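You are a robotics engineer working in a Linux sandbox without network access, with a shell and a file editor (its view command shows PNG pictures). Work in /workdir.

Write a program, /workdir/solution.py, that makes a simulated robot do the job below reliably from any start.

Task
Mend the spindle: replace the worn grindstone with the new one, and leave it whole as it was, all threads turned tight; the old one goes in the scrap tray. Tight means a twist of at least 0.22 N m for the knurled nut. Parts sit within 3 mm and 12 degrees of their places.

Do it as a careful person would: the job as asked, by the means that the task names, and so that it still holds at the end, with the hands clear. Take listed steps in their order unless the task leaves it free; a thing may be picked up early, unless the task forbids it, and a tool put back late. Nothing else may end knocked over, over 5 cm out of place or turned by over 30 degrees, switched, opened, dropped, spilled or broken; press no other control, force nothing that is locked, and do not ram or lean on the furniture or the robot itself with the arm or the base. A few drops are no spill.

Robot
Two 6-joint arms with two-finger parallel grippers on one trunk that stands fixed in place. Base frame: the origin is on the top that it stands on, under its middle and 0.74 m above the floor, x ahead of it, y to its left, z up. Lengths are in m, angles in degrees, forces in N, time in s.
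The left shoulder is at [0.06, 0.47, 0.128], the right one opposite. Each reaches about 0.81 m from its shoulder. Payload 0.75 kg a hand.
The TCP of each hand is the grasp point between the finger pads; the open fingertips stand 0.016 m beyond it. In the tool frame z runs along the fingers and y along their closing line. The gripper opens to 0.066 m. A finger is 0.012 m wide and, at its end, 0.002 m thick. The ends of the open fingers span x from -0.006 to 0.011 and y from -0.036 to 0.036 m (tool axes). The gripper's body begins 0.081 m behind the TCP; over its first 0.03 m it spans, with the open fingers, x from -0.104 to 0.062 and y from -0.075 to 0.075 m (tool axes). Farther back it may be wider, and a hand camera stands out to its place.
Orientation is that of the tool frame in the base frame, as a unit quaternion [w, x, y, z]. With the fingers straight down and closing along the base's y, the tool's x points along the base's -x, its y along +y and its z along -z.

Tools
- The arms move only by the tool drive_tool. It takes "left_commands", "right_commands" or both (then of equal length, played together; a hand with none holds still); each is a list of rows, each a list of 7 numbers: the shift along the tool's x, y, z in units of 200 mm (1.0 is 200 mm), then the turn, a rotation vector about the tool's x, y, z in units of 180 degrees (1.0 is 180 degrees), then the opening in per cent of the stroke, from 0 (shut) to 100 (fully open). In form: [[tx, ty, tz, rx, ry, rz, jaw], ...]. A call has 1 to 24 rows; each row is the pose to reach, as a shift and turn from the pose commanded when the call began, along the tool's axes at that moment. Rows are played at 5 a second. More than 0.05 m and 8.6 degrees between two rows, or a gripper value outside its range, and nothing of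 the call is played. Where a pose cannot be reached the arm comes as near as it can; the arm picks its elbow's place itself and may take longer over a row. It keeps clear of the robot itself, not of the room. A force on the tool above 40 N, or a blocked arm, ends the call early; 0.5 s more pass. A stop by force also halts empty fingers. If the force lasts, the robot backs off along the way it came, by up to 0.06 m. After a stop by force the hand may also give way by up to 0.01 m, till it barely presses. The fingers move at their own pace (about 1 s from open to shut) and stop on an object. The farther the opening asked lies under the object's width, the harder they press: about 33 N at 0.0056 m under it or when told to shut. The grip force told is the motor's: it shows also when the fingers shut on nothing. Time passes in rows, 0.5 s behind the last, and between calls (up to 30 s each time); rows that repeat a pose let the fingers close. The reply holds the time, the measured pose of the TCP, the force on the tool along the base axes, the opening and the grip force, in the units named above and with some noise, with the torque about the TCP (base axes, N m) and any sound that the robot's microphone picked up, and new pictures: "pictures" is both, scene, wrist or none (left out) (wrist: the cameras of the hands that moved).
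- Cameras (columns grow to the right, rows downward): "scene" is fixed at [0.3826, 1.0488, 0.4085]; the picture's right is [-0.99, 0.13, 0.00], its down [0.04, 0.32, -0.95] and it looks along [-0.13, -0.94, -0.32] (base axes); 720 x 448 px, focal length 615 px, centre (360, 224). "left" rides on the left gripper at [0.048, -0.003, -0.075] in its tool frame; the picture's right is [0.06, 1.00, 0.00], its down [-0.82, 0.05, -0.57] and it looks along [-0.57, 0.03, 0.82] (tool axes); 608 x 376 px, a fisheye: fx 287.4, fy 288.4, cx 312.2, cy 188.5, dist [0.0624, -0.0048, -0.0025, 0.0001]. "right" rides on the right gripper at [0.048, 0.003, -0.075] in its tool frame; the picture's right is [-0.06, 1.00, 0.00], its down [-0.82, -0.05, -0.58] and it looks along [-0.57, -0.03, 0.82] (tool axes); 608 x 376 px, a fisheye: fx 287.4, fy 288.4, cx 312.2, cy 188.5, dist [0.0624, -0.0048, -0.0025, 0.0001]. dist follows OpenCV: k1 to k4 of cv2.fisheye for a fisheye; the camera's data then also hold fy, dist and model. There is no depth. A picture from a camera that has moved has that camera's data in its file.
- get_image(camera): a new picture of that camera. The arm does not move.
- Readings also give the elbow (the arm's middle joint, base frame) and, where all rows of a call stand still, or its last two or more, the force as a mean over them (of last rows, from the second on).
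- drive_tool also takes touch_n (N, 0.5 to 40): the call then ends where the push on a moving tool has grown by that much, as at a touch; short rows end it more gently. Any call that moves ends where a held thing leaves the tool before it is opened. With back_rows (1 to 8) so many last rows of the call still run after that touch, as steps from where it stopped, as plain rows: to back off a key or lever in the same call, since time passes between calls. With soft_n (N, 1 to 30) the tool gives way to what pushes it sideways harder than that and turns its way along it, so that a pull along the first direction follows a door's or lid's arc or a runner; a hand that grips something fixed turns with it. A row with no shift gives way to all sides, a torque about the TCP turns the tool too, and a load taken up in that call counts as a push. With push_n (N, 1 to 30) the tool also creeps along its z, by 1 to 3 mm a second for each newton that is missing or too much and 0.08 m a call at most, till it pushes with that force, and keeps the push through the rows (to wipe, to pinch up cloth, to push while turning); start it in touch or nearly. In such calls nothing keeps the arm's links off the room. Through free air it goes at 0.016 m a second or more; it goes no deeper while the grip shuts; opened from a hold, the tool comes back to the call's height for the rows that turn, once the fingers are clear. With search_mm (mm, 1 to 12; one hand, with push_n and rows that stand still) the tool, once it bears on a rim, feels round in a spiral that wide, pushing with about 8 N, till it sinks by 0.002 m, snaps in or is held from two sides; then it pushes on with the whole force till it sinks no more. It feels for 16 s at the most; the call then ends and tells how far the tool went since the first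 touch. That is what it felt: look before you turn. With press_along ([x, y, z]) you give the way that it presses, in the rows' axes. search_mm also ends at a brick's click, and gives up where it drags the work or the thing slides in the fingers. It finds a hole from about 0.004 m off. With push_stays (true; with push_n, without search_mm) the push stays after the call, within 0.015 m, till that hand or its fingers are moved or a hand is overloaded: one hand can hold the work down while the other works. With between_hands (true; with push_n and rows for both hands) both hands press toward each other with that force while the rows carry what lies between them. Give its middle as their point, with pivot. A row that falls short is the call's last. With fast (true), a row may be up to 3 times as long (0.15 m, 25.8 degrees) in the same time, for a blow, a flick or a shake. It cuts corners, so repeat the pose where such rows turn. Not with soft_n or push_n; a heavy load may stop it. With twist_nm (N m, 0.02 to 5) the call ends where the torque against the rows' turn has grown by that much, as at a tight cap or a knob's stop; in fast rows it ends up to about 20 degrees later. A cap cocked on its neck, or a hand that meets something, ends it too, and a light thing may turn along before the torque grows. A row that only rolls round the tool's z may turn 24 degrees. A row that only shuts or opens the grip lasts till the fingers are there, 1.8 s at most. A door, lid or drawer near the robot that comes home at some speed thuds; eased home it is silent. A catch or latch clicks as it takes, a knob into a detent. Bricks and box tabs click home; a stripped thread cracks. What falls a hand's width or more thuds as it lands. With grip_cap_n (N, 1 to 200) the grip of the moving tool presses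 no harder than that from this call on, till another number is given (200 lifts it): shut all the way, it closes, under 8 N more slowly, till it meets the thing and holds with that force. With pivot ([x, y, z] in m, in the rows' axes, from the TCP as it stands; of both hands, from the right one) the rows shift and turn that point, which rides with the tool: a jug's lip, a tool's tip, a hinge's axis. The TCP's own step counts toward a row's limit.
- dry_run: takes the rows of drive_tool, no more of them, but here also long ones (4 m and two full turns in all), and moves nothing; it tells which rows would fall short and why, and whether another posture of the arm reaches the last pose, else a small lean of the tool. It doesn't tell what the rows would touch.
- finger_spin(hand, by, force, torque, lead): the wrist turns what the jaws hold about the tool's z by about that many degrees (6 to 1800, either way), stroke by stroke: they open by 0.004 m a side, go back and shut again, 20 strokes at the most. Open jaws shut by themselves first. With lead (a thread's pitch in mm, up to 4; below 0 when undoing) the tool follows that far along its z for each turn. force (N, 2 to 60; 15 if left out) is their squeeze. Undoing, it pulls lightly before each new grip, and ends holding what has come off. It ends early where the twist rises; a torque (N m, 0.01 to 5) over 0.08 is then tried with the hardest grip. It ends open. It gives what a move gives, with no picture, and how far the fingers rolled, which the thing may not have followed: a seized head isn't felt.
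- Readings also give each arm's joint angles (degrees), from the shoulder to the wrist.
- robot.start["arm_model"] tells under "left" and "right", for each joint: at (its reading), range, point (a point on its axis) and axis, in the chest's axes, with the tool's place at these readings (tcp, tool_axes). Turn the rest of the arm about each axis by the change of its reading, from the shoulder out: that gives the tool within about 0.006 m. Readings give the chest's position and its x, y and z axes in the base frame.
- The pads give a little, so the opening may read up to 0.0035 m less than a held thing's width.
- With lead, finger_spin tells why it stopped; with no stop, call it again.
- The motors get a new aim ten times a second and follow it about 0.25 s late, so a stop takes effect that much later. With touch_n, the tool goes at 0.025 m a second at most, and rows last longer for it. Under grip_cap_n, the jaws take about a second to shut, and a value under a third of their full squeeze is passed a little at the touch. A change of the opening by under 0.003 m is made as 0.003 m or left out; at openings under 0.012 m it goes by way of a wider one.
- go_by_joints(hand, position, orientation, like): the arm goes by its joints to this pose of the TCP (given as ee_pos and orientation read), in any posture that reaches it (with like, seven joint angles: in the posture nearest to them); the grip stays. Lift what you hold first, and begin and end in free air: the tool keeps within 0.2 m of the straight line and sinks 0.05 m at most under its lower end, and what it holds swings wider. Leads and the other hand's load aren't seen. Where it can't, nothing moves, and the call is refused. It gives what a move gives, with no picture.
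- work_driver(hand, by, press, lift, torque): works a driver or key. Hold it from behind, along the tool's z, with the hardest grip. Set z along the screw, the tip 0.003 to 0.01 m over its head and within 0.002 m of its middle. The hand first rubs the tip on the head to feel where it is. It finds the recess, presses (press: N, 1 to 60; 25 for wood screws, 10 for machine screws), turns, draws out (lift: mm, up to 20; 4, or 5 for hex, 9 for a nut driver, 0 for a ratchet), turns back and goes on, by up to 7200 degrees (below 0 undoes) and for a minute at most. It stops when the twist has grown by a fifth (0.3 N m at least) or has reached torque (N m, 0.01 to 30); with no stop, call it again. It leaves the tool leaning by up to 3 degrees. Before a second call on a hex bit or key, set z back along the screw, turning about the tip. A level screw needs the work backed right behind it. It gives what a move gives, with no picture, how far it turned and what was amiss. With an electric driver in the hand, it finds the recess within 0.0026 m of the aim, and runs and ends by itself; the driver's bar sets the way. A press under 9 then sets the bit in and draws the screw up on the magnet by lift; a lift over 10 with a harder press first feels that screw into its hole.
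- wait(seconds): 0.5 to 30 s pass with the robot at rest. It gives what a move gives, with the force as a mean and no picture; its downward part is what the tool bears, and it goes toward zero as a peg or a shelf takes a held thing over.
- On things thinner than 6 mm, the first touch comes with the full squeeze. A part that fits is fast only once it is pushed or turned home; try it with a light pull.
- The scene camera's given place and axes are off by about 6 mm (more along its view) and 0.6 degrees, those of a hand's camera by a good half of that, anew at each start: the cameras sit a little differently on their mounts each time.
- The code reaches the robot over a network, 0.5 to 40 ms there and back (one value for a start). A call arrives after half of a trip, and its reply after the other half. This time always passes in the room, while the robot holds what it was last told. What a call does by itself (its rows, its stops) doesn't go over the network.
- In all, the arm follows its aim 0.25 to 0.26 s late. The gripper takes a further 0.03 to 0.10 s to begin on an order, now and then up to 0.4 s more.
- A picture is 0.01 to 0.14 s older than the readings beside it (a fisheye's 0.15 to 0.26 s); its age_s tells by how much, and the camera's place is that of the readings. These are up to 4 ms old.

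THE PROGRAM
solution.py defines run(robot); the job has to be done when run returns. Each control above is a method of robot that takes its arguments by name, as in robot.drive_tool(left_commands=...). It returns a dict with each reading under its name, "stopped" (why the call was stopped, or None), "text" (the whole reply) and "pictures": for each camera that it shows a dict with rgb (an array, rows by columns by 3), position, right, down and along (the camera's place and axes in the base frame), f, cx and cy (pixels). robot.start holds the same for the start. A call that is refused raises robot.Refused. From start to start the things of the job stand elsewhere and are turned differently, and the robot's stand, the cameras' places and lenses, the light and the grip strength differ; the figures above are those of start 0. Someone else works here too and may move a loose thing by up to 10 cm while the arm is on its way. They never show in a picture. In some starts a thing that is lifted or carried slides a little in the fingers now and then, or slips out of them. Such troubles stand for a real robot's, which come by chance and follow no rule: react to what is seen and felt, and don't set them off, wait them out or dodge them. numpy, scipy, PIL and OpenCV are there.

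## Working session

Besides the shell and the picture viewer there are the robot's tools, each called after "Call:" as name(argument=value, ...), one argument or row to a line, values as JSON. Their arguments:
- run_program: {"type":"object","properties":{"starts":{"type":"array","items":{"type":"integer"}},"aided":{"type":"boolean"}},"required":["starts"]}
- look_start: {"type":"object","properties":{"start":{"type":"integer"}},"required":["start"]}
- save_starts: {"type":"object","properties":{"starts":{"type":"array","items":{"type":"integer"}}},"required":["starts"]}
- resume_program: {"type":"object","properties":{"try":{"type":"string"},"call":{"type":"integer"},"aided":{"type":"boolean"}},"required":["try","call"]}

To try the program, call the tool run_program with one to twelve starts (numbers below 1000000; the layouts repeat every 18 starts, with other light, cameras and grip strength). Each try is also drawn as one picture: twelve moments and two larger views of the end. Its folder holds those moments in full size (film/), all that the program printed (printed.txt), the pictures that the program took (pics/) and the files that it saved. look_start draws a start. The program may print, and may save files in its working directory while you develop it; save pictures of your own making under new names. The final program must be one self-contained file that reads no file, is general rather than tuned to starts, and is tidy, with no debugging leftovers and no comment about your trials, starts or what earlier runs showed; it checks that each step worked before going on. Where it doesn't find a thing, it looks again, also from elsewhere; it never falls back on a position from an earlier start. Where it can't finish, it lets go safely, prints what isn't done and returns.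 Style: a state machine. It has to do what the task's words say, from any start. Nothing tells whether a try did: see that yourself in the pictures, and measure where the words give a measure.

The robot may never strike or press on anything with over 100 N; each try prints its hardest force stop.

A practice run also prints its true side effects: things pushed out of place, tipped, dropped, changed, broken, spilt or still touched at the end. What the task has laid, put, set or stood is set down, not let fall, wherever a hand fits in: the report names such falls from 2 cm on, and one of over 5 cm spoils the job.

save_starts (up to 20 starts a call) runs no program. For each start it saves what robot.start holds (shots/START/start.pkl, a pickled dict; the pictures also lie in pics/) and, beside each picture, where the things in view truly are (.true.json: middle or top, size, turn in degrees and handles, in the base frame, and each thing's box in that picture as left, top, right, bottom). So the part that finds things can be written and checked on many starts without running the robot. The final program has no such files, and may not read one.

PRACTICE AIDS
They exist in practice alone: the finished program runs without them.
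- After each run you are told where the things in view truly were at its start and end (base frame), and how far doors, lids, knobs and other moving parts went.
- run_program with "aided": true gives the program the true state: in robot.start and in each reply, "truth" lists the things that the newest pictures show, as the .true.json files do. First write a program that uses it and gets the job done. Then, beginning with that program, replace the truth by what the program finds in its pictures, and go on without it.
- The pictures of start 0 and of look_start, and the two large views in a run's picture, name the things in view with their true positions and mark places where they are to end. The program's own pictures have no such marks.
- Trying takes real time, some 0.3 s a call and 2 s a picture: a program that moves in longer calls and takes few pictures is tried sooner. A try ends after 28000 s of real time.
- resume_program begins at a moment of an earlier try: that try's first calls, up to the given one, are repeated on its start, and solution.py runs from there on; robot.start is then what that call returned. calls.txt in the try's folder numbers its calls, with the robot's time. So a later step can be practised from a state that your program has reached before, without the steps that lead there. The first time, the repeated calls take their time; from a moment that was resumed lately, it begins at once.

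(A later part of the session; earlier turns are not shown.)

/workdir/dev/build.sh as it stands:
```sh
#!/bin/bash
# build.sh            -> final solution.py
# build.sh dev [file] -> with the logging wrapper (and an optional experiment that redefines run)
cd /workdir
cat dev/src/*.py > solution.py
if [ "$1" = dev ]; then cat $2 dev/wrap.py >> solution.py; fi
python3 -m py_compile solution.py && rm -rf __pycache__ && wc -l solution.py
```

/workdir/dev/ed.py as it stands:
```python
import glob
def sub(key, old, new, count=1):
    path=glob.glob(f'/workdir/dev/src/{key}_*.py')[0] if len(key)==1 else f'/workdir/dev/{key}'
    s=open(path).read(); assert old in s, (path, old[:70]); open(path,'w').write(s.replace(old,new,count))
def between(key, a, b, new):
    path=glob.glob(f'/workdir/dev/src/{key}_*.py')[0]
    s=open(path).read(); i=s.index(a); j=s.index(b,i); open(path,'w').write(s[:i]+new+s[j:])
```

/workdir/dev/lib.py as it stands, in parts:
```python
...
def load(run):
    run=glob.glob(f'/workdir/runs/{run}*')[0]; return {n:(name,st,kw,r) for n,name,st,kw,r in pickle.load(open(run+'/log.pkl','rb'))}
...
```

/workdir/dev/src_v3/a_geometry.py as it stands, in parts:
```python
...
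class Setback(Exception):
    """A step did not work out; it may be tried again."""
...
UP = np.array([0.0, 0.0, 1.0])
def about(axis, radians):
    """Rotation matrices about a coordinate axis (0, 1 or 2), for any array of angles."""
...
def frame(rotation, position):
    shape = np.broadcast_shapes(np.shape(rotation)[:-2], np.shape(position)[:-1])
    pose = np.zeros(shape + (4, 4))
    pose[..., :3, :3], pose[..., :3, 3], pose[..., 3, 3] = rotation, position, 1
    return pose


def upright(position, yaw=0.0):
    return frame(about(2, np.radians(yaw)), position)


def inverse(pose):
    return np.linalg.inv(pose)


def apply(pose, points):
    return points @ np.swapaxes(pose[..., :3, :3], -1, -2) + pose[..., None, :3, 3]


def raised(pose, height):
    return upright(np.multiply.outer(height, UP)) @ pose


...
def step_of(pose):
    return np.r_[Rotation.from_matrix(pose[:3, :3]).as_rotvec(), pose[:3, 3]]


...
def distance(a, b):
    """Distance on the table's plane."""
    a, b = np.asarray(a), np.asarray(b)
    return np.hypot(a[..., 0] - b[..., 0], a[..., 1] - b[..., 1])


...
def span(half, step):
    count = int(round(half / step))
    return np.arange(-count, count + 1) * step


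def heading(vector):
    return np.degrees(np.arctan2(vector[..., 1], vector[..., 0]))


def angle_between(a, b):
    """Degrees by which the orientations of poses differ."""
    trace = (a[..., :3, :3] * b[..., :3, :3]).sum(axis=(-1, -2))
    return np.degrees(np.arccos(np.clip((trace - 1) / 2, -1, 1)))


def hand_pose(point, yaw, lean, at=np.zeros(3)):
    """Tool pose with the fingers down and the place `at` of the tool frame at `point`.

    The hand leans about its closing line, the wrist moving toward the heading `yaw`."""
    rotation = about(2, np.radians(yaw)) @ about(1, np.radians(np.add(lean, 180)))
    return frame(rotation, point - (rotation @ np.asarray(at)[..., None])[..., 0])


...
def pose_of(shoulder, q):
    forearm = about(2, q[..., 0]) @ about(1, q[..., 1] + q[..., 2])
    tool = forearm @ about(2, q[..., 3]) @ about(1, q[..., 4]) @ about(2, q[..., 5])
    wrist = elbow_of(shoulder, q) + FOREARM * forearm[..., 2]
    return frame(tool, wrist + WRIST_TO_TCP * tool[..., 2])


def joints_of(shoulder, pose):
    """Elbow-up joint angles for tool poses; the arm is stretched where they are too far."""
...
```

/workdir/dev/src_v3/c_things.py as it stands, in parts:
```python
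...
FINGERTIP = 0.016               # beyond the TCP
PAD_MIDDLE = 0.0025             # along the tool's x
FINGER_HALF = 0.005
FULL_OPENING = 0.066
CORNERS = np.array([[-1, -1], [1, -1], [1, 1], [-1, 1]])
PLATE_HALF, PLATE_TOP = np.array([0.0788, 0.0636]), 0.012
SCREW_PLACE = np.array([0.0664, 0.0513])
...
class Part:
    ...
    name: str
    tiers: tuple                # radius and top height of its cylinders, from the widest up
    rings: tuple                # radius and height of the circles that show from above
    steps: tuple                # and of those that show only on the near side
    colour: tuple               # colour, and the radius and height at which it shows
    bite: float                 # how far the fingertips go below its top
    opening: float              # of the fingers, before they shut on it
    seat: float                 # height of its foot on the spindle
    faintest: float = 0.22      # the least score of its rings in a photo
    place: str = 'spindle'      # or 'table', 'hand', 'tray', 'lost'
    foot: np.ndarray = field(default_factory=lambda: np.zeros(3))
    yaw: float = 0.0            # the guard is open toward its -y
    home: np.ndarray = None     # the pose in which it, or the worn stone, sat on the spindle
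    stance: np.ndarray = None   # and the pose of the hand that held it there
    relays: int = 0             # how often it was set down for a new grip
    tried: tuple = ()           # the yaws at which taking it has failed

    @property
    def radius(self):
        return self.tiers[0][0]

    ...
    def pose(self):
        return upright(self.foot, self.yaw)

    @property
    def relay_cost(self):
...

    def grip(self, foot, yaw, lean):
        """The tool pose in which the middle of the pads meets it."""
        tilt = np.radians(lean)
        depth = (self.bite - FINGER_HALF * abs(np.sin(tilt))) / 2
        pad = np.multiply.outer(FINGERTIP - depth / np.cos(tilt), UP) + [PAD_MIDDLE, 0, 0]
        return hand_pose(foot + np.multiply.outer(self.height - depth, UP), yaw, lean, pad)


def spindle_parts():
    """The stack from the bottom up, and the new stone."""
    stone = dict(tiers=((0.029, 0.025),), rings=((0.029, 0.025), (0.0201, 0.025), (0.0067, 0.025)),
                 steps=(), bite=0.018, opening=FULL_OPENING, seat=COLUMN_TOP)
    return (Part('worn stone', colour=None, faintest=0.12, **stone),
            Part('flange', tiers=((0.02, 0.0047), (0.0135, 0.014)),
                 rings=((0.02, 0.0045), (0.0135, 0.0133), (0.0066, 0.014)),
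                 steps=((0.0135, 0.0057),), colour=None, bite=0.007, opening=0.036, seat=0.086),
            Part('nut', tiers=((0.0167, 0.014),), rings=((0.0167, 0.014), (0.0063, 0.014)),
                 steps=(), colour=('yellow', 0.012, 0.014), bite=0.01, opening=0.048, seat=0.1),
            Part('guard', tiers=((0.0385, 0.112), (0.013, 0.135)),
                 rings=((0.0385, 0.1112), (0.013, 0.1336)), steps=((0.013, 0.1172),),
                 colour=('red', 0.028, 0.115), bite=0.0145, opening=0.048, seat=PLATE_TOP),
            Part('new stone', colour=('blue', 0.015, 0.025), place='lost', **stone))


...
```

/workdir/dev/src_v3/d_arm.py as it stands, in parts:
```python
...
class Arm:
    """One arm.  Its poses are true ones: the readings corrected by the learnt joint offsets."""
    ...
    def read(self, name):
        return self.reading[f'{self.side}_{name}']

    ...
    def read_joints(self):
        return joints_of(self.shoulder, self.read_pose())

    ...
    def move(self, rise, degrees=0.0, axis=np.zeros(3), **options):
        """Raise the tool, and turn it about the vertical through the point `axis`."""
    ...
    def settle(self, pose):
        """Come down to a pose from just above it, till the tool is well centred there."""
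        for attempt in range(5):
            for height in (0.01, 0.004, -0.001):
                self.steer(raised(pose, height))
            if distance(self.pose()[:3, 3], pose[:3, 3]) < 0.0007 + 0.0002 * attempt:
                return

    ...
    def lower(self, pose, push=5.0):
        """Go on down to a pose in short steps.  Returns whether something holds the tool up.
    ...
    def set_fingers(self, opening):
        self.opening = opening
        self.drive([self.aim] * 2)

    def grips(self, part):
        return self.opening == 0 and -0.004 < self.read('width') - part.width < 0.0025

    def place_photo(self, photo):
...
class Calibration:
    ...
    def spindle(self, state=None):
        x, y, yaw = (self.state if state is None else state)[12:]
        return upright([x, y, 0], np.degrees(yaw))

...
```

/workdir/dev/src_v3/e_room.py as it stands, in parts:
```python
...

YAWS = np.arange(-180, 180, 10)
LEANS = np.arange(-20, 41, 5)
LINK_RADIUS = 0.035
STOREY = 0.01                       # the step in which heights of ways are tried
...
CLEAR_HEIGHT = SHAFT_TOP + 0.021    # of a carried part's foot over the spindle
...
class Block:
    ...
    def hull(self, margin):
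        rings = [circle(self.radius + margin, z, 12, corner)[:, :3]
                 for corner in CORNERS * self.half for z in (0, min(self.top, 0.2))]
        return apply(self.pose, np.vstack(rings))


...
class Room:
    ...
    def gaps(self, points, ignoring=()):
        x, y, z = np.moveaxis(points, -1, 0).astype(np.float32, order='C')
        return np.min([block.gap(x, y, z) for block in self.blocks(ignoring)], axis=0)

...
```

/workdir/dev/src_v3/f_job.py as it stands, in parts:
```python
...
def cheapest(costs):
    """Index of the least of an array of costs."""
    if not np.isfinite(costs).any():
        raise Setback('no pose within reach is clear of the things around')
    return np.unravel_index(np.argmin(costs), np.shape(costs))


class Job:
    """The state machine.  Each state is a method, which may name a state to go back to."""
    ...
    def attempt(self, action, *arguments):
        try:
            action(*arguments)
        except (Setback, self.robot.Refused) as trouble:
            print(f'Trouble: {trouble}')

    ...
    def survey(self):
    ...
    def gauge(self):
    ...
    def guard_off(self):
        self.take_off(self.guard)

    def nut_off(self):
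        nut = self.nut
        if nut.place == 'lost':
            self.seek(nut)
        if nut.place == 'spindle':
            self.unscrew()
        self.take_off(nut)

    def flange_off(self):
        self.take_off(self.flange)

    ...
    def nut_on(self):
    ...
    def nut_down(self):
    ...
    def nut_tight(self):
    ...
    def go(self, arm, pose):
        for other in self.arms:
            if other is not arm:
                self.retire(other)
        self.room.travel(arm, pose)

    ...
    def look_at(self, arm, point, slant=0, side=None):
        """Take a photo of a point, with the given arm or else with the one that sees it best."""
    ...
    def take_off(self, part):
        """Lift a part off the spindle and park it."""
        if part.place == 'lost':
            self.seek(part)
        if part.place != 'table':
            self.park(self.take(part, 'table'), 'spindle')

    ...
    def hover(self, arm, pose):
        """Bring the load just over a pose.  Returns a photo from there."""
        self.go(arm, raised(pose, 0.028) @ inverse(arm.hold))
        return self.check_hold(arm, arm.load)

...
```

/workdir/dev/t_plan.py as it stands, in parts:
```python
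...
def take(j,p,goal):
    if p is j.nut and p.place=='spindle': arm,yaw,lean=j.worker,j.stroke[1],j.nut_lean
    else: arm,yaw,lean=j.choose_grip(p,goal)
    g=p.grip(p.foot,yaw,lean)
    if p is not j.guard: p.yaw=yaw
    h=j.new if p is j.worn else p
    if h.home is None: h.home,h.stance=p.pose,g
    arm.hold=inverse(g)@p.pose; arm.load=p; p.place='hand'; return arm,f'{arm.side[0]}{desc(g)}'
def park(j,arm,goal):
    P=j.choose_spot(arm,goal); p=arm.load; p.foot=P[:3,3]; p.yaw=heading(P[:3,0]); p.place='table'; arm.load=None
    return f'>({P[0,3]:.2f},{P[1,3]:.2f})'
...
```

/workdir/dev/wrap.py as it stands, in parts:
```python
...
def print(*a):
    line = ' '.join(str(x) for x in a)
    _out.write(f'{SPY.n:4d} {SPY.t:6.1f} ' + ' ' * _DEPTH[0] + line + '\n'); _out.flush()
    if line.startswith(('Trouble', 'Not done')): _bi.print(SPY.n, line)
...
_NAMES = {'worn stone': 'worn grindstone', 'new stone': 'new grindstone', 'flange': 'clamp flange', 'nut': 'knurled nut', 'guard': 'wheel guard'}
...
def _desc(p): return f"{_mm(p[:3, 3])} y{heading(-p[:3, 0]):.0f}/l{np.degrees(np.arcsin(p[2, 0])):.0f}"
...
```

View /workdir/view/m.png

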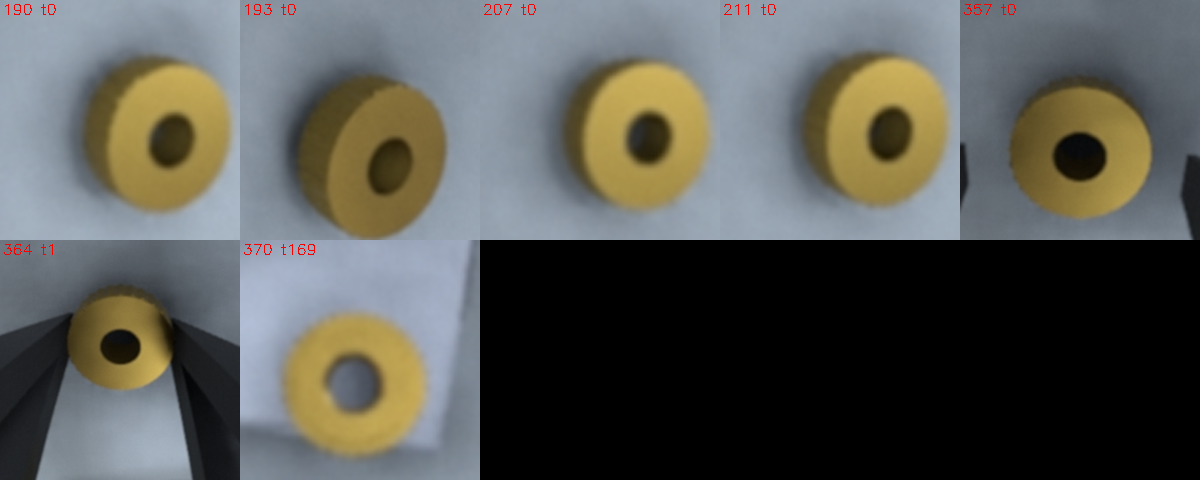

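```bash
cd /workdir && cat > /tmp/e1.py <<'E'
exec(open('/workdir/dev/ed.py').read())
sub('a', '''def inverse(pose):''', '''def tipped(position, yaw, tilt):
    """A pose whose z axis leans by `tilt` toward the heading `yaw`."""
    return frame(about(2, np.radians(yaw)) @ about(1, np.radians(tilt)), position)


def tilt_of(pose):
    return np.degrees(np.arccos(np.clip(pose[..., 2, 2], -1, 1)))


def inverse(pose):''')
sub('a', '''    rotation = about(2, np.radians(yaw)) @ about(1, np.radians(np.add(lean, 180)))
    return frame(rotation, point - (rotation @ np.asarray(at)[..., None])[..., 0])
''', '''    return tipped(point, yaw, np.add(lean, 180)) @ upright(-np.asarray(at))
''')
sub('c', '''    faintest: float = 0.22      # the least score of its rings in a photo
''', '''    faintest: float = 0.22      # the least score of its rings in a photo
    topple: float = 50.0        # from a smaller tilt it falls back on its foot
''')
sub('c', '''    home: np.ndarray = None ''', '''    tumble: np.ndarray = None   # its whole pose, where it does not stand upright
    home: np.ndarray = None ''')
sub('c', '''        return upright(self.foot, self.yaw)

''', '''        return upright(self.foot, self.yaw) if self.tumble is None else self.tumble

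    @property
    def middle(self):
        return apply(self.pose, [self.height / 2 * UP])[0]

''')
sub('c', '''    def grip(self, foot, yaw, lean):
        """The tool pose in which the middle of the pads meets it."""
        tilt = np.radians(lean)
        depth = (self.bite - FINGER_HALF * abs(np.sin(tilt))) / 2
        pad = np.multiply.outer(FINGERTIP - depth / np.cos(tilt), UP) + [PAD_MIDDLE, 0, 0]
        return hand_pose(foot + np.multiply.outer(self.height - depth, UP), yaw, lean, pad)
''', '''    def grounded(self, poses):
        """Poses raised or lowered till it touches the table."""
        return raised(poses, -apply(poses, self.hull())[..., 2].min(axis=-1))

    def grip(self, foot, yaw, lean, bite=None):
        """The tool pose in which the middle of the pads meets it, where it stands upright."""
        tilt = np.radians(lean)
        depth = ((bite or self.bite) - FINGER_HALF * abs(np.sin(tilt))) / 2
        beyond = depth / np.maximum(np.cos(tilt), 0.5)
        pad = np.multiply.outer(FINGERTIP - beyond, UP) + [PAD_MIDDLE, 0, 0]
        return hand_pose(foot + np.multiply.outer(self.height - depth, UP), yaw, lean, pad)

    def tumbled_grips(self):
        """Tool poses for taking it by its higher end, indexed [lean, yaw]."""
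        leans = np.c_[span(90 if self.height < self.radius else 65, 5)]
        if tilt_of(self.pose) < 105:
            return self.pose @ self.grip(np.zeros(3), YAWS, leans)
        over = tipped(self.height * UP, 0, 180)
        return self.pose @ over @ self.grip(np.zeros(3), YAWS, leans, self.height - 0.003)
''')
sub('c', '''steps=((0.0135, 0.0057),), colour=None, bite=0.007, opening=0.036, seat=0.086),''',
 '''steps=((0.0135, 0.0057),), colour=None, bite=0.007, opening=0.036, seat=0.086,
                 topple=70),''')
sub('c', '''bite=0.0145, opening=0.048, seat=PLATE_TOP),''', '''bite=0.0145, opening=0.048, seat=PLATE_TOP,
                 topple=8),''')
sub('e', '''YAWS = np.arange(-180, 180, 10)
LEANS = np.arange(-20, 41, 5)
''', '')
sub('c', '''FULL_OPENING = 0.066
''', '''FULL_OPENING = 0.066
YAWS, LEANS = np.arange(-180, 180, 10), np.arange(-20, 41, 5)   # of the hand
''')
sub('d', '''        return self.opening == 0 and -0.004 < self.read('width') - part.width < 0.0025
''', '''        return self.opening == 0 and any(-0.004 < self.read('width') - 2 * radius < 0.0025
                                         for radius, _ in part.tiers)
''')
E
python3 /tmp/e1.py && cat > dev/x4.py <<'E'


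def run(robot):
    j = Job(robot); j.survey(); j.gauge(); room = j.room
    rng = np.random.default_rng(int(robot.start['left_ee_pos'][0] * 1e4) + int(robot.start['right_ee_pos'][1] * -1e4))
    plain = Arm.drive; armed = [False]; where = [None]
    def drive(arm, aims, **o):
        if armed[0] and arm.load and len(aims) > 5:
            poses = pose_of(arm.shoulder, np.asarray(aims)); z = (poses @ arm.hold)[:, 2, 3]
            ks = np.nonzero(z[:-2] > 0.055)[0]
            if len(ks):
                k = rng.choice(ks); armed[0] = False; where[0] = (poses[k] @ arm.hold)[:3, 3]
                if k > 8: plain(arm, aims[:k - 6]); poses = poses[k - 6:]; k = 6
                poses = poses[:k + 3]; base = inverse(pose_of(arm.shoulder, arm.aim))
                steps = np.array([step_of(base @ p) for p in poses])
                jaw = np.where(np.arange(len(steps)) >= k, min(100, 100 * (arm.load.width + 0.004) / FULL_OPENING), 0)
                arm.reading = robot.drive_tool(**{arm.side + '_commands': np.c_[steps[:, 3:] / .2, steps[:, :3] / np.pi, jaw].tolist()})
                arm.aim = joints_of(arm.shoulder, poses[-1]) if not arm.reading['stopped'] else arm.read_joints()
                raise Setback('dropped')
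        return plain(arm, aims, **o)
    Arm.drive = drive
    def truth(part, near):
        SPY.truth.pop(_NAMES[part.name], None)
        robot.wait(seconds=2); robot.get_image(camera='scene'); robot.wait(seconds=.5)
        if _NAMES[part.name] not in SPY.truth:
            j.attempt(j.look_at, None, near * [1, 1, 0]); robot.wait(seconds=.5)
        return SPY.truth.get(_NAMES[part.name])
    def shoot(part, t):
        c = np.array(t['centre']); side = rng.uniform(0, 360)
        for off, slant, s in ((rng.normal(0, .05, 3) * [1, 1, 0], 0, None), (0, 0, None), (0, 28, side), (0, 28, side + 120)):
            try:
                j.look_at(None, c + off, slant, s); print('SHOT', part.name, '|', SPY.n); robot.wait(seconds=.5)
            except Setback as e: print('no shot', e)
    def outcome(part):
        for arm in j.arms:
            if arm.load: arm.load = None; arm.set_fingers(FULL_OPENING)
        t = truth(part, where[0])
        _bi.print('DROP', part.name, t and (t['tilt'], t['foot_top_z'][0], round(1e3 * distance(t['centre'], room.spindle[:3, 3]))))
        if t: part.foot = np.r_[t['centre'][:2], max(0, t['foot_top_z'][0])]
        part.place = 'table' if t else 'lost'
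        if t and distance(part.foot, room.spindle[:3, 3]) < .005: part.place = 'spindle'
        good = t and t['tilt'] < 4 and (part.foot[2] < .003 or part.place == 'spindle')
        if t and not good: shoot(part, t)
        return good
    def turn_over(part, t, tilt_from):
        """lean +40 -> -45 with the pose from the truth"""
        best = (np.inf,)
        for arm in j.arms:
            grips = part.tumbled_grips(); lean = np.degrees(np.arcsin(grips[..., 2, 0]))
            after = tilt_of(grips @ tipped(np.zeros(3), 0, -85) @ inverse(grips) @ part.pose)
            costs = room.cost(arm, grips, FULL_OPENING, [part]) + abs(lean - 40) + 100 * abs(grips[..., 2, 1]) + (grips[..., 2, 2] > 0) * 1e3 + 100 * (after < tilt_from + 60)
            if costs.min() < best[0]: best = costs.min(), arm, grips[np.unravel_index(np.argmin(costs), costs.shape)]
        cost, arm, grip = best; print('turn_over', part.name, cost, arm.side, _desc(grip))
        if cost > 60: raise Setback('cannot turn')
        arm.set_fingers(min(FULL_OPENING, part.width + .02))
        j.go(arm, raised(grip, 0.07)); arm.settle(raised(grip, 0.03)); arm.lower(grip); arm.set_fingers(0)
        print('width', arm.read('width'))
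        arm.hold, arm.load, part.place = inverse(arm.pose()) @ part.pose, part, 'hand'; arm.move(0.03, pace=0.012)
        tools = hand_pose(np.zeros(3), YAWS, -45); poses = part.grounded(tools @ arm.hold); poses[:, :2, 3] = 0
        spots = room.spots[room.gaps(room.spots) > 0.06]; spots = spots[np.argsort(distance(spots, part.foot))[:60:3]]
        poses = upright(spots[:, None]) @ poses
        costs = room.cost(arm, raised(poses, .003) @ inverse(arm.hold), 0.04) + 5 * distance(spots, part.foot)[:, None] + angle_between(poses @ inverse(arm.hold), arm.pose()) / 200
        pose = poses[cheapest(costs)]; tool = pose @ inverse(arm.hold)
        j.go(arm, raised(tool, 0.028)); arm.lower(raised(tool, -0.015))
        part.tumble = arm.pose() @ arm.hold; arm.set_fingers(min(FULL_OPENING, part.width + .02)); arm.load, part.place = None, 'table'
        arm.move(0.05, pace=0.012); t = truth(part, part.middle)
        _bi.print('TURNED', part.name, round(float(tilt_of(part.tumble))), t and (t['tilt'], t['foot_top_z'][0], round(1e3 * distance(t['centre'], part.middle))))
        tilt = t['tilt']; yaw = heading(part.tumble[:3, 2])
        part.tumble = tipped(t['centre'], yaw, tilt) @ upright(-part.height / 2 * UP); part.foot = np.r_[t['centre'][:2], 0]
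        print('POSE', part.name, yaw); shoot(part, t)
        return t
    j.guard_off(); j.nut_off()
    try:
        t = turn_over(j.nut, None, 0); t = turn_over(j.nut, t, 90); j.nut.tumble = None
        if t['tilt'] > 175:
            j.nut_on(); r = j.nut_down(); r2 = j.nut_tight(); robot.get_image(camera=j.worker.side); robot.wait(seconds=.5)
            _bi.print('FLIPPED NUT', r, r2, SPY.truth['knurled nut']); j.nut_off()
    except Setback as e:
        _bi.print('nut test:', e); j.attempt(j.recover); j.nut.tumble = None
        for arm in j.arms:
            if arm.load: j.attempt(j.park, arm, 'spindle')
    if j.nut.place != 'spindle':
        j.flange_off(); j.take_off(j.worn)
    try: turn_over(j.new if rng.random() < .5 else j.worn, None, 0)
    except Setback as e: _bi.print('stone test:', e); j.attempt(j.recover)
    for part in (j.flange, j.worn, j.new, j.nut, j.guard):
        if part.tumble is not None: continue
        for k in range(4 if part is j.flange else 2):
            try:
                arm = j.take(part, 'spindle' if part is not j.worn else 'table'); hover = raised(room.spindle, CLEAR_HEIGHT)
                tools = upright(hover[:3, 3], YAWS) @ inverse(arm.hold); tool = tools[cheapest(room.cost(arm, tools, part.width) + angle_between(tools, arm.pose()) / 100)]
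                armed[0] = k % 2 == 0
                j.go(arm, tool); armed[0] = True; j.park(arm, 'spindle' if part is not j.worn else 'table'); armed[0] = False
            except Setback as e:
                if 'dropped' not in str(e):
                    _bi.print('other', part.name, str(e)[:60]); j.attempt(j.recover); armed[0] = False
                    for arm in j.arms:
                        if arm.load: j.attempt(j.park, arm, 'table')
                    break
                if not outcome(part): break
    for arm in j.arms: j.attempt(j.retire, arm)
E
dev/build.sh dev dev/x4.py; cd dev; timeout 500 python3 t_plan.py 2>&1 | tail -22 | cut -c1-200
```

```text
1986 solution.py
 0 h1.6 stroke 160..440/0 G:l-60/-0>(0.24,0.36) N:l80/-0>(0.38,0.24) F:l-60/-0>(0.12,0.28) wor:l-60/5[0.1/2.4] new:l50/5[0.0] fla:l-50/-0[0.0] nut:l50/-0[0.0] gua:l-0/-0[0.0] 1.1s
 1 h1.8 stroke 150..430/0 G:l-70/-0>(0.36,0.18) N:l70/-0>(0.22,0.32) F:l-70/-0>(0.24,0.42) wor:l-70/5[0.1/2.5] new:l-160/5[0.0] fla:l-30/-0[0.0] nut:l40/-0[0.0] gua:l-0/-0[0.0] 1.2s
 2 h1.6 stroke 160..440/0 G:l-60/-0>(0.24,0.36) N:l80/-0>(0.38,0.22) F:l-60/-0>(0.48,0.20) wor:l-60/5[0.1/2.4] new:l20/5[0.0] fla:l40/-0[0.0] nut:l40/-0[0.0] gua:l-0/-0[0.0] 1.2s
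 3 h1.6 stroke -70..40/20 G:r-10/15>(0.28,-0.14) N:r40/20>(0.28,0.04) F:r-10/15>(0.28,-0.32) wor:r10/15[0.5/2.4] new:l-60/-0>(0.38,0.02)r-180/15[0.0] fla:r20/15[0.0] nut:r-30/20[0.0] gua:r10/15[0.0] 7
 4 h1.8 stroke -60..90/10 G:l-10/10>(0.32,0.04) N:l90/10>(0.26,0.22) F:l-10/10>(0.08,0.28) wor:l-10/10>(0.18,-0.04)r-40/5[0.1/2.4] new:l-30/10[0.0] fla:l10/10[0.0] nut:l-10/10[0.0] gua:l50/10[0.0] 6.8
 5 h1.6 stroke 160..440/0 G:l-60/-0>(0.24,0.36) N:l80/-0>(0.38,0.16) F:l-60/-0>(0.32,0.06) wor:l-60/5[0.1/2.4] new:l-0/15[4.9] fla:l-140/-0[0.0] nut:l-30/-0[0.0] gua:l-0/-0[0.0] 0.9s
 6 h1.8 stroke -60..90/10 G:l-10/10>(0.32,0.04) N:l90/10>(0.26,0.22) F:l-10/10>(0.10,0.24) wor:l-10/10>(0.18,-0.04)r-40/5[0.1/2.4] new:l-30/10[0.0] fla:l10/10[0.0] nut:l-10/10[0.0] gua:l50/10[0.0] 6.9
 7 h1.6 stroke 160..440/0 G:l-60/-0>(0.24,0.36) N:l80/-0>(0.38,0.24) F:l-60/-0>(0.52,0.28) wor:l-60/5[0.1/2.4] new:l40/25>(0.34,0.50)l-10/5[0.0] fla:l-0/-0[0.0] nut:l40/-0[0.0] gua:l-0/-0[0.0] 3.3s
 8 h1.6 stroke 160..440/0 G:l-60/-0>(0.24,0.36) N:l80/-0>(0.40,0.26) F:l-60/-0>(0.50,0.24) wor:l-60/5[0.1/2.4] new:l-0/25>(0.34,0.50)l-10/5[0.0] fla:l-40/-0[0.0] nut:l40/-0[0.0] gua:l-0/-0[0.0] 3.8s
 9 h1.8 stroke -60..90/10 G:l-10/10>(0.32,0.04) N:l90/10>(0.14,0.26) F:l-10/10>(0.26,0.20) wor:l-10/10>(0.18,-0.04)r-40/5[0.1/2.4] new:l-40/10[0.0] fla:l-0/10[0.0] nut:l-20/10[0.0] gua:l50/10[0.0] 6.5
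10 h1.6 stroke 160..440/0 G:l-60/-0>(0.24,0.36) N:l80/-0>(0.38,0.22) F:l-60/-0>(0.12,0.28) wor:l-60/5[0.1/2.4] new:l30/15[4.9] fla:l-50/-0[0.0] nut:l40/-0[0.0] gua:l-0/-0[0.0] 1.1s
11 h1.6 stroke 150..430/0 G:l-50/5>(0.12,0.28) N:l70/-0>(0.30,0.18) F:l-50/5>(0.28,0.38) wor:l-50/5[0.1/2.4] new:r-20/40>(0.14,-0.06)l50/20[11.1] fla:l-40/5[0.0] nut:l20/-0[0.0] gua:l-0/5[0.0] 5.0s
12 h1.6 stroke 160..440/0 G:l-60/-0>(0.24,0.36) N:l80/-0>(0.24,0.02) F:l-60/-0>(0.38,0.26) wor:l-60/5[0.1/2.4] new:l-0/15[4.9] fla:l70/-0[0.0] nut:l-110/-0[0.0] gua:l-0/-0[0.0] 0.8s
13 h1.4 stroke -90..80/10 G:r-10/5>(0.20,-0.22) N:r80/10>(0.32,-0.04) F:r-10/5>(0.40,-0.10) wor:r10/10[0.2/2.4] new:l-70/-0>(0.30,0.06)r-80/10[0.0] fla:r70/5[0.0] nut:r30/10[0.0] gua:r-0/5[0.0] 1.3s
14 h1.6 stroke 160..440/0 G:l-60/-0>(0.24,0.36) N:l80/-0>(0.38,0.22) F:l-60/-0>(0.20,0.04) wor:l-60/5[0.1/2.4] new:r-60/30>(0.12,0.10)l20/10[1.2] fla:l-120/-0[0.0] nut:l40/-0[0.0] gua:l-0/-0[0.0] 4.7s
15 h1.8 stroke -60..90/10 G:l-10/10>(0.30,0.20) N:l90/10>(0.26,0.02) F:l-10/10>(0.20,-0.06) wor:l-10/10>(0.36,0.02)r-140/5[0.1/2.4] new:l-10/10[0.0] fla:l10/10[0.0] nut:l-0/10[0.0] gua:l-0/10[0.0] 0.8
16 h1.6 stroke 160..440/0 G:l-60/-0>(0.24,0.36) N:l80/-0>(0.38,0.26) F:l-60/-0>(0.20,0.04) wor:l-60/5[0.1/2.4] new:l20/30>(0.36,0.50)l-0/5[0.0] fla:l-120/-0[0.0] nut:l50/-0[0.0] gua:l-0/-0[0.0] 3.8s
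17 h1.1 stroke -80..200/0 G:r60/-0>(0.42,-0.16) N:r-160/-0>(0.44,-0.50) F:r60/-0>(0.54,-0.42) wor:r60/5[0.4/2.4] new:l10/30>(0.18,0.02)r-60/5[0.0] fla:r-20/-0[0.0] nut:r-10/-0[0.0] gua:r-0/-0[0.0] 10.
```

Call:
run_program(
  starts=[90,91,92,93,94,95,97,100,102,103,104,107],
  aided=true,
)

```text
start 90: the program ran to its end; ended at 425 s after 347 calls; force stops 0; side effects: wh worn is still touched; picture: runs/034_start90/film.png
truly, at the start (base frame, m): new grindstone middle [0.165, 0.057, 0.013], turned 56.0 degrees; clamp flange middle [0.247, 0.177, 0.093], turned -135.0 degrees; knurled nut middle [0.247, 0.177, 0.107], turned -135.0 degrees; wheel guard middle [0.248, 0.177, 0.08], turned -135.0 degrees; worn grindstone middle [0.247, 0.177, 0.074], turned -135.0 degrees; scrap tray top [0.453, 0.396, 0.004], turned -135.0 degrees; scrap tray middle [0.453, 0.396, 0.011], turned -135.0 degrees; leaflet middle [0.398, 0.029, 0.133], turned -136.0 degrees
truly, at the end (base frame, m): new grindstone middle [0.165, 0.057, 0.013], turned 56.0 degrees; clamp flange middle [0.379, 0.237, 0.007], turned -45.0 degrees; knurled nut middle [0.348, 0.217, 0.007], turned 48.0 degrees; wheel guard middle [0.256, 0.36, 0.068], turned -135.0 degrees; worn grindstone middle [0.247, 0.177, 0.137], turned -135.0 degrees; scrap tray top [0.453, 0.396, 0.004], turned -135.0 degrees; leaflet middle [0.398, 0.029, 0.133], turned -136.0 degrees; scrap tray middle [0.453, 0.396, 0.011], turned -135.0 degrees
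TURNED nut 85 (90, -0.005, 3)
TURNED nut 135 (180, 0.0, 13)
nut test: the nut has not caught the thread
305 Trouble: the left arm did not get there: stopped in row 11 (left hand): the held thing left the tool; the commanded pose is now the measured one
.min(axis=1) for each in self.arms}
                    ~~~~~~~~~~~~~~~~~^^^^^^^^^^^^^^^^^^
  File "solution.py", line 1505, in onward_costs
    costs = self.fitting_costs(arm, part, poses)
  File "solution.py", line 1495, in fitting_costs
    return np.where(possible, (angle_between(poses, part.stance) / 4.5) ** 2, np.inf)
                               ~~~~~~~~~~~~~^^^^^^^^^^^^^^^^^^^^
  File "solution.py", line 110, in angle_between
    trace = (a[..., :3, :3] * b[..., :3, :3]).sum(axis=(-1, -2))
                              ~^^^^^^^^^^^^^
TypeError: 'NoneType' object is not subscriptable

calls 347 t 425.5 real 766 from 13:05:26 cpu 45

start 91: the program ran to its end; ended at 294 s after 230 calls; force stops 0; side effects: wh worn is still touched; picture: runs/034_start91/film.png
truly, at the start (base frame, m): new grindstone middle [0.23, 0.049, 0.013], turned -135.0 degrees; clamp flange middle [0.177, 0.177, 0.093], turned -135.0 degrees; wheel guard middle [0.177, 0.177, 0.08], turned -135.0 degrees; worn grindstone middle [0.177, 0.177, 0.074], turned -135.0 degrees; scrap tray top [0.382, 0.396, 0.004], turned -135.0 degrees; scrap tray middle [0.382, 0.396, 0.011], turned -135.0 degrees; leaflet middle [0.289, -0.129, 0.133], turned -140.0 degrees
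truly, at the end (base frame, m): new grindstone middle [0.23, 0.049, 0.013], turned -135.0 degrees; clamp flange middle [0.241, 0.421, 0.007], turned -104.0 degrees; knurled nut middle [0.216, 0.317, 0.007], turned -66.0 degrees; wheel guard middle [0.355, 0.201, 0.068], turned -135.0 degrees; worn grindstone middle [0.176, 0.177, 0.138], turned -136.0 degrees; scrap tray top [0.382, 0.396, 0.004], turned -135.0 degrees; leaflet middle [0.289, -0.129, 0.133], turned -140.0 degrees; scrap tray middle [0.382, 0.396, 0.011], turned -135.0 degrees
nut test: the left arm did not get there: out of reach
.min(axis=1) for each in self.arms}
                    ~~~~~~~~~~~~~~~~~^^^^^^^^^^^^^^^^^^
  File "solution.py", line 1505, in onward_costs
    costs = self.fitting_costs(arm, part, poses)
  File "solution.py", line 1495, in fitting_costs
    return np.where(possible, (angle_between(poses, part.stance) / 4.5) ** 2, np.inf)
                               ~~~~~~~~~~~~~^^^^^^^^^^^^^^^^^^^^
  File "solution.py", line 110, in angle_between
    trace = (a[..., :3, :3] * b[..., :3, :3]).sum(axis=(-1, -2))
                              ~^^^^^^^^^^^^^
TypeError: 'NoneType' object is not subscriptable

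calls 230 t 293.6 real 592 from 13:05:27 cpu 40

start 92: the program ran to its end; ended at 371 s after 296 calls; force stops 0; side effects: wh worn is still touched; picture: runs/034_start92/film.png
truly, at the start (base frame, m): new grindstone middle [0.192, 0.027, 0.013], turned 18.0 degrees; clamp flange middle [0.247, 0.177, 0.093], turned -135.0 degrees; wheel guard middle [0.248, 0.177, 0.08], turned -135.0 degrees; worn grindstone middle [0.247, 0.177, 0.074], turned -135.0 degrees; scrap tray top [0.453, 0.396, 0.004], turned -135.0 degrees; scrap tray middle [0.453, 0.396, 0.011], turned -135.0 degrees; leaflet middle [0.527, 0.04, 0.133], turned -146.0 degrees
truly, at the end (base frame, m): new grindstone middle [0.192, 0.027, 0.013], turned 18.0 degrees; clamp flange middle [0.383, 0.219, 0.007], turned -145.0 degrees; knurled nut middle [0.501, 0.255, 0.016], turned -58.0 degrees; wheel guard middle [0.243, 0.359, 0.068], turned -135.0 degrees; worn grindstone middle [0.245, 0.176, 0.135], turned -136.0 degrees; scrap tray top [0.453, 0.396, 0.004], turned -135.0 degrees; leaflet middle [0.527, 0.04, 0.133], turned -146.0 degrees; scrap tray middle [0.453, 0.396, 0.011], turned -135.0 degrees
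TURNED nut 85 (90, -0.007, 4)
nut test: the left arm did not get there: stopped in row 6 (left hand): the held thing left the tool; the commanded pose is now the measured one
.min(axis=1) for each in self.arms}
                    ~~~~~~~~~~~~~~~~~^^^^^^^^^^^^^^^^^^
  File "solution.py", line 1505, in onward_costs
    costs = self.fitting_costs(arm, part, poses)
  File "solution.py", line 1495, in fitting_costs
    return np.where(possible, (angle_between(poses, part.stance) / 4.5) ** 2, np.inf)
                               ~~~~~~~~~~~~~^^^^^^^^^^^^^^^^^^^^
  File "solution.py", line 110, in angle_between
    trace = (a[..., :3, :3] * b[..., :3, :3]).sum(axis=(-1, -2))
                              ~^^^^^^^^^^^^^
TypeError: 'NoneType' object is not subscriptable

calls 296 t 370.8 real 647 from 13:05:56 cpu 40

start 93: the program ran to its end; ended at 455 s after 313 calls; force stops 0; side effects: wh worn is still touched; picture: runs/034_start93/film.png
truly, at the start (base frame, m): new grindstone middle [0.183, 0.276, 0.013], turned -14.0 degrees; clamp flange middle [0.15, 0.0, 0.093], turned 90.0 degrees; wheel guard middle [0.15, 0.0, 0.08], turned 90.0 degrees; worn grindstone middle [0.15, 0.0, 0.074], turned 90.0 degrees; scrap tray top [0.16, -0.3, 0.004], turned 90.0 degrees; scrap tray middle [0.16, -0.3, 0.011], turned 90.0 degrees
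truly, at the end (base frame, m): new grindstone middle [0.183, 0.276, 0.013], turned -14.0 degrees; clamp flange middle [0.134, 0.179, 0.007], turned 102.0 degrees; knurled nut middle [0.066, 0.138, 0.017], turned -59.0 degrees; wheel guard middle [0.297, 0.101, 0.068], turned 90.0 degrees; worn grindstone middle [0.15, 0.0, 0.134], turned 90.0 degrees; scrap tray top [0.16, -0.3, 0.004], turned 90.0 degrees; leaflet middle [-0.166, -0.017, 0.133], turned 89.0 degrees; scrap tray middle [0.16, -0.3, 0.011], turned 90.0 degrees
TURNED nut 85 (90, -0.004, 3)
nut test: cannot turn
.min(axis=1) for each in self.arms}
                    ~~~~~~~~~~~~~~~~~^^^^^^^^^^^^^^^^^^
  File "solution.py", line 1505, in onward_costs
    costs = self.fitting_costs(arm, part, poses)
  File "solution.py", line 1495, in fitting_costs
    return np.where(possible, (angle_between(poses, part.stance) / 4.5) ** 2, np.inf)
                               ~~~~~~~~~~~~~^^^^^^^^^^^^^^^^^^^^
  File "solution.py", line 110, in angle_between
    trace = (a[..., :3, :3] * b[..., :3, :3]).sum(axis=(-1, -2))
                              ~^^^^^^^^^^^^^
TypeError: 'NoneType' object is not subscriptable

calls 313 t 454.5 real 800 from 13:04:58 cpu 46

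start 94: the program ran to its end; ended at 414 s after 277 calls; force stops 0; side effects: wh flange is still touched; picture: runs/034_start94/film.png
truly, at the start (base frame, m): new grindstone middle [0.169, 0.275, 0.013], turned -93.0 degrees; clamp flange middle [0.15, 0.1, 0.093], turned 90.0 degrees; wheel guard middle [0.15, 0.1, 0.08], turned 90.0 degrees; worn grindstone middle [0.15, 0.1, 0.074], turned 90.0 degrees; scrap tray top [0.16, -0.2, 0.004], turned 90.0 degrees; scrap tray middle [0.16, -0.2, 0.011], turned 90.0 degrees
truly, at the end (base frame, m): new grindstone middle [0.169, 0.275, 0.013], turned -93.0 degrees; clamp flange middle [0.202, -0.038, 0.021], turned 92.0 degrees; knurled nut middle [0.183, -0.049, 0.007], turned 63.0 degrees; wheel guard middle [0.316, 0.165, 0.068], turned 90.0 degrees; worn grindstone middle [0.15, 0.1, 0.074], turned 90.0 degrees; scrap tray top [0.16, -0.2, 0.004], turned 90.0 degrees; scrap tray middle [0.16, -0.2, 0.011], turned 90.0 degrees; leaflet middle [-0.189, 0.14, 0.133], turned 89.0 degrees
nut test: the right arm did not get there: out of reach
^^^
  File "solution.py", line 1563, in take_off
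    self.park(self.take(part, 'table'), 'spindle')
    ~~~~~~~~~^^^^^^^^^^^^^^^^^^^^^^^^^^^^^^^^^^^^^
  File "solution.py", line 1936, in traced
    try: r = fn(*a, **k)
             ~~^^^^^^^^^
  File "solution.py", line 1693, in park
    self.set_down(arm, pose)
    ~~~~~~~~~~~~~^^^^^^^^^^^
  File "solution.py", line 1936, in traced
    try: r = fn(*a, **k)
             ~~^^^^^^^^^
  File "solution.py", line 1707, in set_down
    raise Setback(f'the {arm.load.name} does not come to stand')
<run_path>.Setback: the flange does not come to stand

calls 277 t 414.0 real 704 from 13:05:59 cpu 39

start 95: the program ran to its end; ended at 448 s after 369 calls; force stops 0; side effects: wh worn is still touched; picture: runs/034_start95/film.png
truly, at the start (base frame, m): new grindstone middle [0.115, 0.082, 0.013], turned 161.0 degrees; clamp flange middle [0.247, 0.177, 0.093], turned -135.0 degrees; knurled nut middle [0.247, 0.177, 0.107], turned -135.0 degrees; wheel guard middle [0.248, 0.177, 0.08], turned -135.0 degrees; worn grindstone middle [0.247, 0.177, 0.074], turned -135.0 degrees; scrap tray top [0.453, 0.396, 0.004], turned -135.0 degrees; scrap tray middle [0.453, 0.396, 0.011], turned -135.0 degrees
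truly, at the end (base frame, m): 
TURNED nut 86 (90, -0.008, 4)
TURNED nut 135 (180, 0.0, 7)
nut test: the nut has not caught the thread
.min(axis=1) for each in self.arms}
                    ~~~~~~~~~~~~~~~~~^^^^^^^^^^^^^^^^^^
  File "solution.py", line 1505, in onward_costs
    costs = self.fitting_costs(arm, part, poses)
  File "solution.py", line 1495, in fitting_costs
    return np.where(possible, (angle_between(poses, part.stance) / 4.5) ** 2, np.inf)
                               ~~~~~~~~~~~~~^^^^^^^^^^^^^^^^^^^^
  File "solution.py", line 110, in angle_between
    trace = (a[..., :3, :3] * b[..., :3, :3]).sum(axis=(-1, -2))
                              ~^^^^^^^^^^^^^
TypeError: 'NoneType' object is not subscriptable

calls 369 t 448.2 real 770 from 13:05:48 cpu 45

start 97: the program ran to its end; ended at 461 s after 393 calls; force stops 0; side effects: wh worn is still touched; picture: runs/034_start97/film.png
truly, at the start (base frame, m): new grindstone middle [0.112, 0.027, 0.013], turned -164.0 degrees; clamp flange middle [0.247, 0.177, 0.093], turned -135.0 degrees; wheel guard middle [0.248, 0.177, 0.08], turned -135.0 degrees; worn grindstone middle [0.247, 0.177, 0.074], turned -135.0 degrees; scrap tray top [0.453, 0.396, 0.004], turned -135.0 degrees; scrap tray middle [0.453, 0.396, 0.011], turned -135.0 degrees; leaflet middle [0.377, 0.01, 0.133], turned -139.0 degrees
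truly, at the end (base frame, m): 
TURNED nut 85 (90, -0.007, 6)
TURNED nut 135 (180, 0.0, 6)
nut test: the nut has not caught the thread
.min(axis=1) for each in self.arms}
                    ~~~~~~~~~~~~~~~~~^^^^^^^^^^^^^^^^^^
  File "solution.py", line 1505, in onward_costs
    costs = self.fitting_costs(arm, part, poses)
  File "solution.py", line 1495, in fitting_costs
    return np.where(possible, (angle_between(poses, part.stance) / 4.5) ** 2, np.inf)
                               ~~~~~~~~~~~~~^^^^^^^^^^^^^^^^^^^^
  File "solution.py", line 110, in angle_between
    trace = (a[..., :3, :3] * b[..., :3, :3]).sum(axis=(-1, -2))
                              ~^^^^^^^^^^^^^
TypeError: 'NoneType' object is not subscriptable

calls 393 t 461.0 real 811 from 13:05:25 cpu 45

start 100: the program ran to its end; ended at 448 s after 359 calls; force stops 0; side effects: wh worn is still touched; picture: runs/034_start100/film.png
truly, at the start (base frame, m): new grindstone middle [0.133, 0.004, 0.013], turned 78.0 degrees; clamp flange middle [0.247, 0.177, 0.093], turned -135.0 degrees; knurled nut middle [0.247, 0.177, 0.107], turned -135.0 degrees; wheel guard middle [0.248, 0.177, 0.08], turned -135.0 degrees; worn grindstone middle [0.247, 0.177, 0.074], turned -135.0 degrees; scrap tray top [0.453, 0.396, 0.004], turned -135.0 degrees; scrap tray middle [0.453, 0.396, 0.011], turned -135.0 degrees
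truly, at the end (base frame, m): 
TURNED nut 86 (90, -0.006, 1)
TURNED nut 136 (180, 0.0, 4)
nut test: the nut has not caught the thread
.min(axis=1) for each in self.arms}
                    ~~~~~~~~~~~~~~~~~^^^^^^^^^^^^^^^^^^
  File "solution.py", line 1505, in onward_costs
    costs = self.fitting_costs(arm, part, poses)
  File "solution.py", line 1495, in fitting_costs
    return np.where(possible, (angle_between(poses, part.stance) / 4.5) ** 2, np.inf)
                               ~~~~~~~~~~~~~^^^^^^^^^^^^^^^^^^^^
  File "solution.py", line 110, in angle_between
    trace = (a[..., :3, :3] * b[..., :3, :3]).sum(axis=(-1, -2))
                              ~^^^^^^^^^^^^^
TypeError: 'NoneType' object is not subscriptable

calls 359 t 448.1 real 805 from 13:05:00 cpu 47

start 102: the program ran to its end; ended at 295 s after 212 calls; force stops 0; side effects: wh worn is still touched; picture: runs/034_start102/film.png
truly, at the start (base frame, m): new grindstone middle [0.115, 0.068, 0.013], turned -106.0 degrees; clamp flange middle [0.247, 0.177, 0.093], turned -135.0 degrees; knurled nut middle [0.247, 0.177, 0.107], turned -135.0 degrees; wheel guard middle [0.248, 0.177, 0.08], turned -135.0 degrees; worn grindstone middle [0.247, 0.177, 0.074], turned -135.0 degrees; scrap tray top [0.453, 0.396, 0.004], turned -135.0 degrees; scrap tray middle [0.453, 0.396, 0.011], turned -135.0 degrees; leaflet middle [0.46, 0.069, 0.133], turned -116.0 degrees
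truly, at the end (base frame, m): new grindstone middle [0.115, 0.068, 0.013], turned -106.0 degrees; clamp flange middle [0.379, 0.293, 0.007], turned 165.0 degrees; knurled nut middle [0.215, 0.034, 0.007], turned 85.0 degrees; wheel guard middle [0.219, 0.359, 0.068], turned -135.0 degrees; worn grindstone middle [0.246, 0.178, 0.136], turned -135.0 degrees; scrap tray top [0.453, 0.396, 0.004], turned -135.0 degrees; leaflet middle [0.46, 0.069, 0.133], turned -116.0 degrees; scrap tray middle [0.453, 0.396, 0.011], turned -135.0 degrees
nut test: the right arm finds no free way
.min(axis=1) for each in self.arms}
                    ~~~~~~~~~~~~~~~~~^^^^^^^^^^^^^^^^^^
  File "solution.py", line 1505, in onward_costs
    costs = self.fitting_costs(arm, part, poses)
  File "solution.py", line 1495, in fitting_costs
    return np.where(possible, (angle_between(poses, part.stance) / 4.5) ** 2, np.inf)
                               ~~~~~~~~~~~~~^^^^^^^^^^^^^^^^^^^^
  File "solution.py", line 110, in angle_between
    trace = (a[..., :3, :3] * b[..., :3, :3]).sum(axis=(-1, -2))
                              ~^^^^^^^^^^^^^
TypeError: 'NoneType' object is not subscriptable

calls 212 t 294.7 real 585 from 13:04:58 cpu 42

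start 103: the program ran to its end; ended at 517 s after 430 calls; force stops 0; side effects: wh worn is still touched; picture: runs/034_start103/film.png
truly, at the start (base frame, m): new grindstone middle [0.198, 0.14, 0.013], turned 20.0 degrees; clamp flange middle [0.177, -0.035, 0.093], turned 135.0 degrees; knurled nut middle [0.177, -0.035, 0.107], turned 135.0 degrees; wheel guard middle [0.177, -0.036, 0.08], turned 135.0 degrees; worn grindstone middle [0.177, -0.035, 0.074], turned 135.0 degrees; scrap tray top [0.396, -0.24, 0.004], turned 135.0 degrees; scrap tray middle [0.396, -0.24, 0.011], turned 135.0 degrees
truly, at the end (base frame, m): new grindstone middle [0.198, 0.14, 0.013], turned 20.0 degrees; clamp flange middle [0.303, 0.02, 0.007], turned 145.0 degrees; knurled nut middle [0.301, -0.08, 0.007], turned -19.0 degrees; wheel guard middle [0.181, -0.222, 0.068], turned 135.0 degrees; worn grindstone middle [0.176, -0.036, 0.137], turned 135.0 degrees; scrap tray top [0.396, -0.24, 0.004], turned 135.0 degrees; leaflet middle [-0.107, -0.167, 0.133], turned 139.0 degrees; scrap tray middle [0.396, -0.24, 0.011], turned 135.0 degrees
TURNED nut 86 (90, -0.002, 8)
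TURNED nut 136 (180, 0.0, 6)
nut test: the nut has not caught the thread
.min(axis=1) for each in self.arms}
                    ~~~~~~~~~~~~~~~~~^^^^^^^^^^^^^^^^^^
  File "solution.py", line 1505, in onward_costs
    costs = self.fitting_costs(arm, part, poses)
  File "solution.py", line 1495, in fitting_costs
    return np.where(possible, (angle_between(poses, part.stance) / 4.5) ** 2, np.inf)
                               ~~~~~~~~~~~~~^^^^^^^^^^^^^^^^^^^^
  File "solution.py", line 110, in angle_between
    trace = (a[..., :3, :3] * b[..., :3, :3]).sum(axis=(-1, -2))
                              ~^^^^^^^^^^^^^
TypeError: 'NoneType' object is not subscriptable

calls 430 t 516.8 real 894 from 13:05:01 cpu 46

start 104: the program ran to its end; ended at 436 s after 366 calls; force stops 0; side effects: wh worn is still touched; picture: runs/034_start104/film.png
truly, at the start (base frame, m): new grindstone middle [0.108, -0.063, 0.013], turned -173.0 degrees; clamp flange middle [0.247, 0.177, 0.093], turned -135.0 degrees; wheel guard middle [0.248, 0.177, 0.08], turned -135.0 degrees; worn grindstone middle [0.247, 0.177, 0.074], turned -135.0 degrees; scrap tray top [0.453, 0.396, 0.004], turned -135.0 degrees; scrap tray middle [0.453, 0.396, 0.011], turned -135.0 degrees
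truly, at the end (base frame, m): 
TURNED nut 85 (90, -0.004, 14)
TURNED nut 136 (180, 0.0, 17)
nut test: the nut has not caught the thread
.min(axis=1) for each in self.arms}
                    ~~~~~~~~~~~~~~~~~^^^^^^^^^^^^^^^^^^
  File "solution.py", line 1505, in onward_costs
    costs = self.fitting_costs(arm, part, poses)
  File "solution.py", line 1495, in fitting_costs
    return np.where(possible, (angle_between(poses, part.stance) / 4.5) ** 2, np.inf)
                               ~~~~~~~~~~~~~^^^^^^^^^^^^^^^^^^^^
  File "solution.py", line 110, in angle_between
    trace = (a[..., :3, :3] * b[..., :3, :3]).sum(axis=(-1, -2))
                              ~^^^^^^^^^^^^^
TypeError: 'NoneType' object is not subscriptable

calls 366 t 435.6 real 768 from 13:05:20 cpu 45

start 107: the program ran to its end; ended at 356 s after 260 calls; force stops 0; side effects: wh worn is still touched; picture: runs/034_start107/film.png
truly, at the start (base frame, m): new grindstone middle [0.073, 0.101, 0.013], turned -167.0 degrees; clamp flange middle [0.248, -0.106, 0.093], turned 135.0 degrees; wheel guard middle [0.247, -0.106, 0.08], turned 135.0 degrees; worn grindstone middle [0.248, -0.106, 0.074], turned 135.0 degrees; scrap tray top [0.481, -0.301, 0.004], turned 127.0 degrees; leaflet middle [0.174, -0.282, 0.133], turned 149.0 degrees; scrap tray middle [0.481, -0.301, 0.011], turned 127.0 degrees
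truly, at the end (base frame, m): new grindstone middle [0.073, 0.101, 0.013], turned -167.0 degrees; clamp flange middle [0.423, -0.504, 0.007], turned 124.0 degrees; knurled nut middle [0.579, -0.475, 0.007], turned -174.0 degrees; wheel guard middle [0.413, -0.189, 0.068], turned 135.0 degrees; worn grindstone middle [0.247, -0.106, 0.137], turned 135.0 degrees; scrap tray top [0.481, -0.301, 0.004], turned 127.0 degrees; leaflet middle [0.174, -0.282, 0.133], turned 149.0 degrees; scrap tray middle [0.481, -0.301, 0.011], turned 127.0 degrees
nut test: the right arm did not get there: stopped in row 10 (right hand): the held thing left the tool; the commanded pose is now the measured one
.min(axis=1) for each in self.arms}
                    ~~~~~~~~~~~~~~~~~^^^^^^^^^^^^^^^^^^
  File "solution.py", line 1505, in onward_costs
    costs = self.fitting_costs(arm, part, poses)
  File "solution.py", line 1495, in fitting_costs
    return np.where(possible, (angle_between(poses, part.stance) / 4.5) ** 2, np.inf)
                               ~~~~~~~~~~~~~^^^^^^^^^^^^^^^^^^^^
  File "solution.py", line 110, in angle_between
    trace = (a[..., :3, :3] * b[..., :3, :3]).sum(axis=(-1, -2))
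                              ~^^^^^^^^^^^^^
TypeError: 'NoneType' object is not subscriptable

calls 260 t 355.9 real 626 from 13:06:00 cpu 47
```

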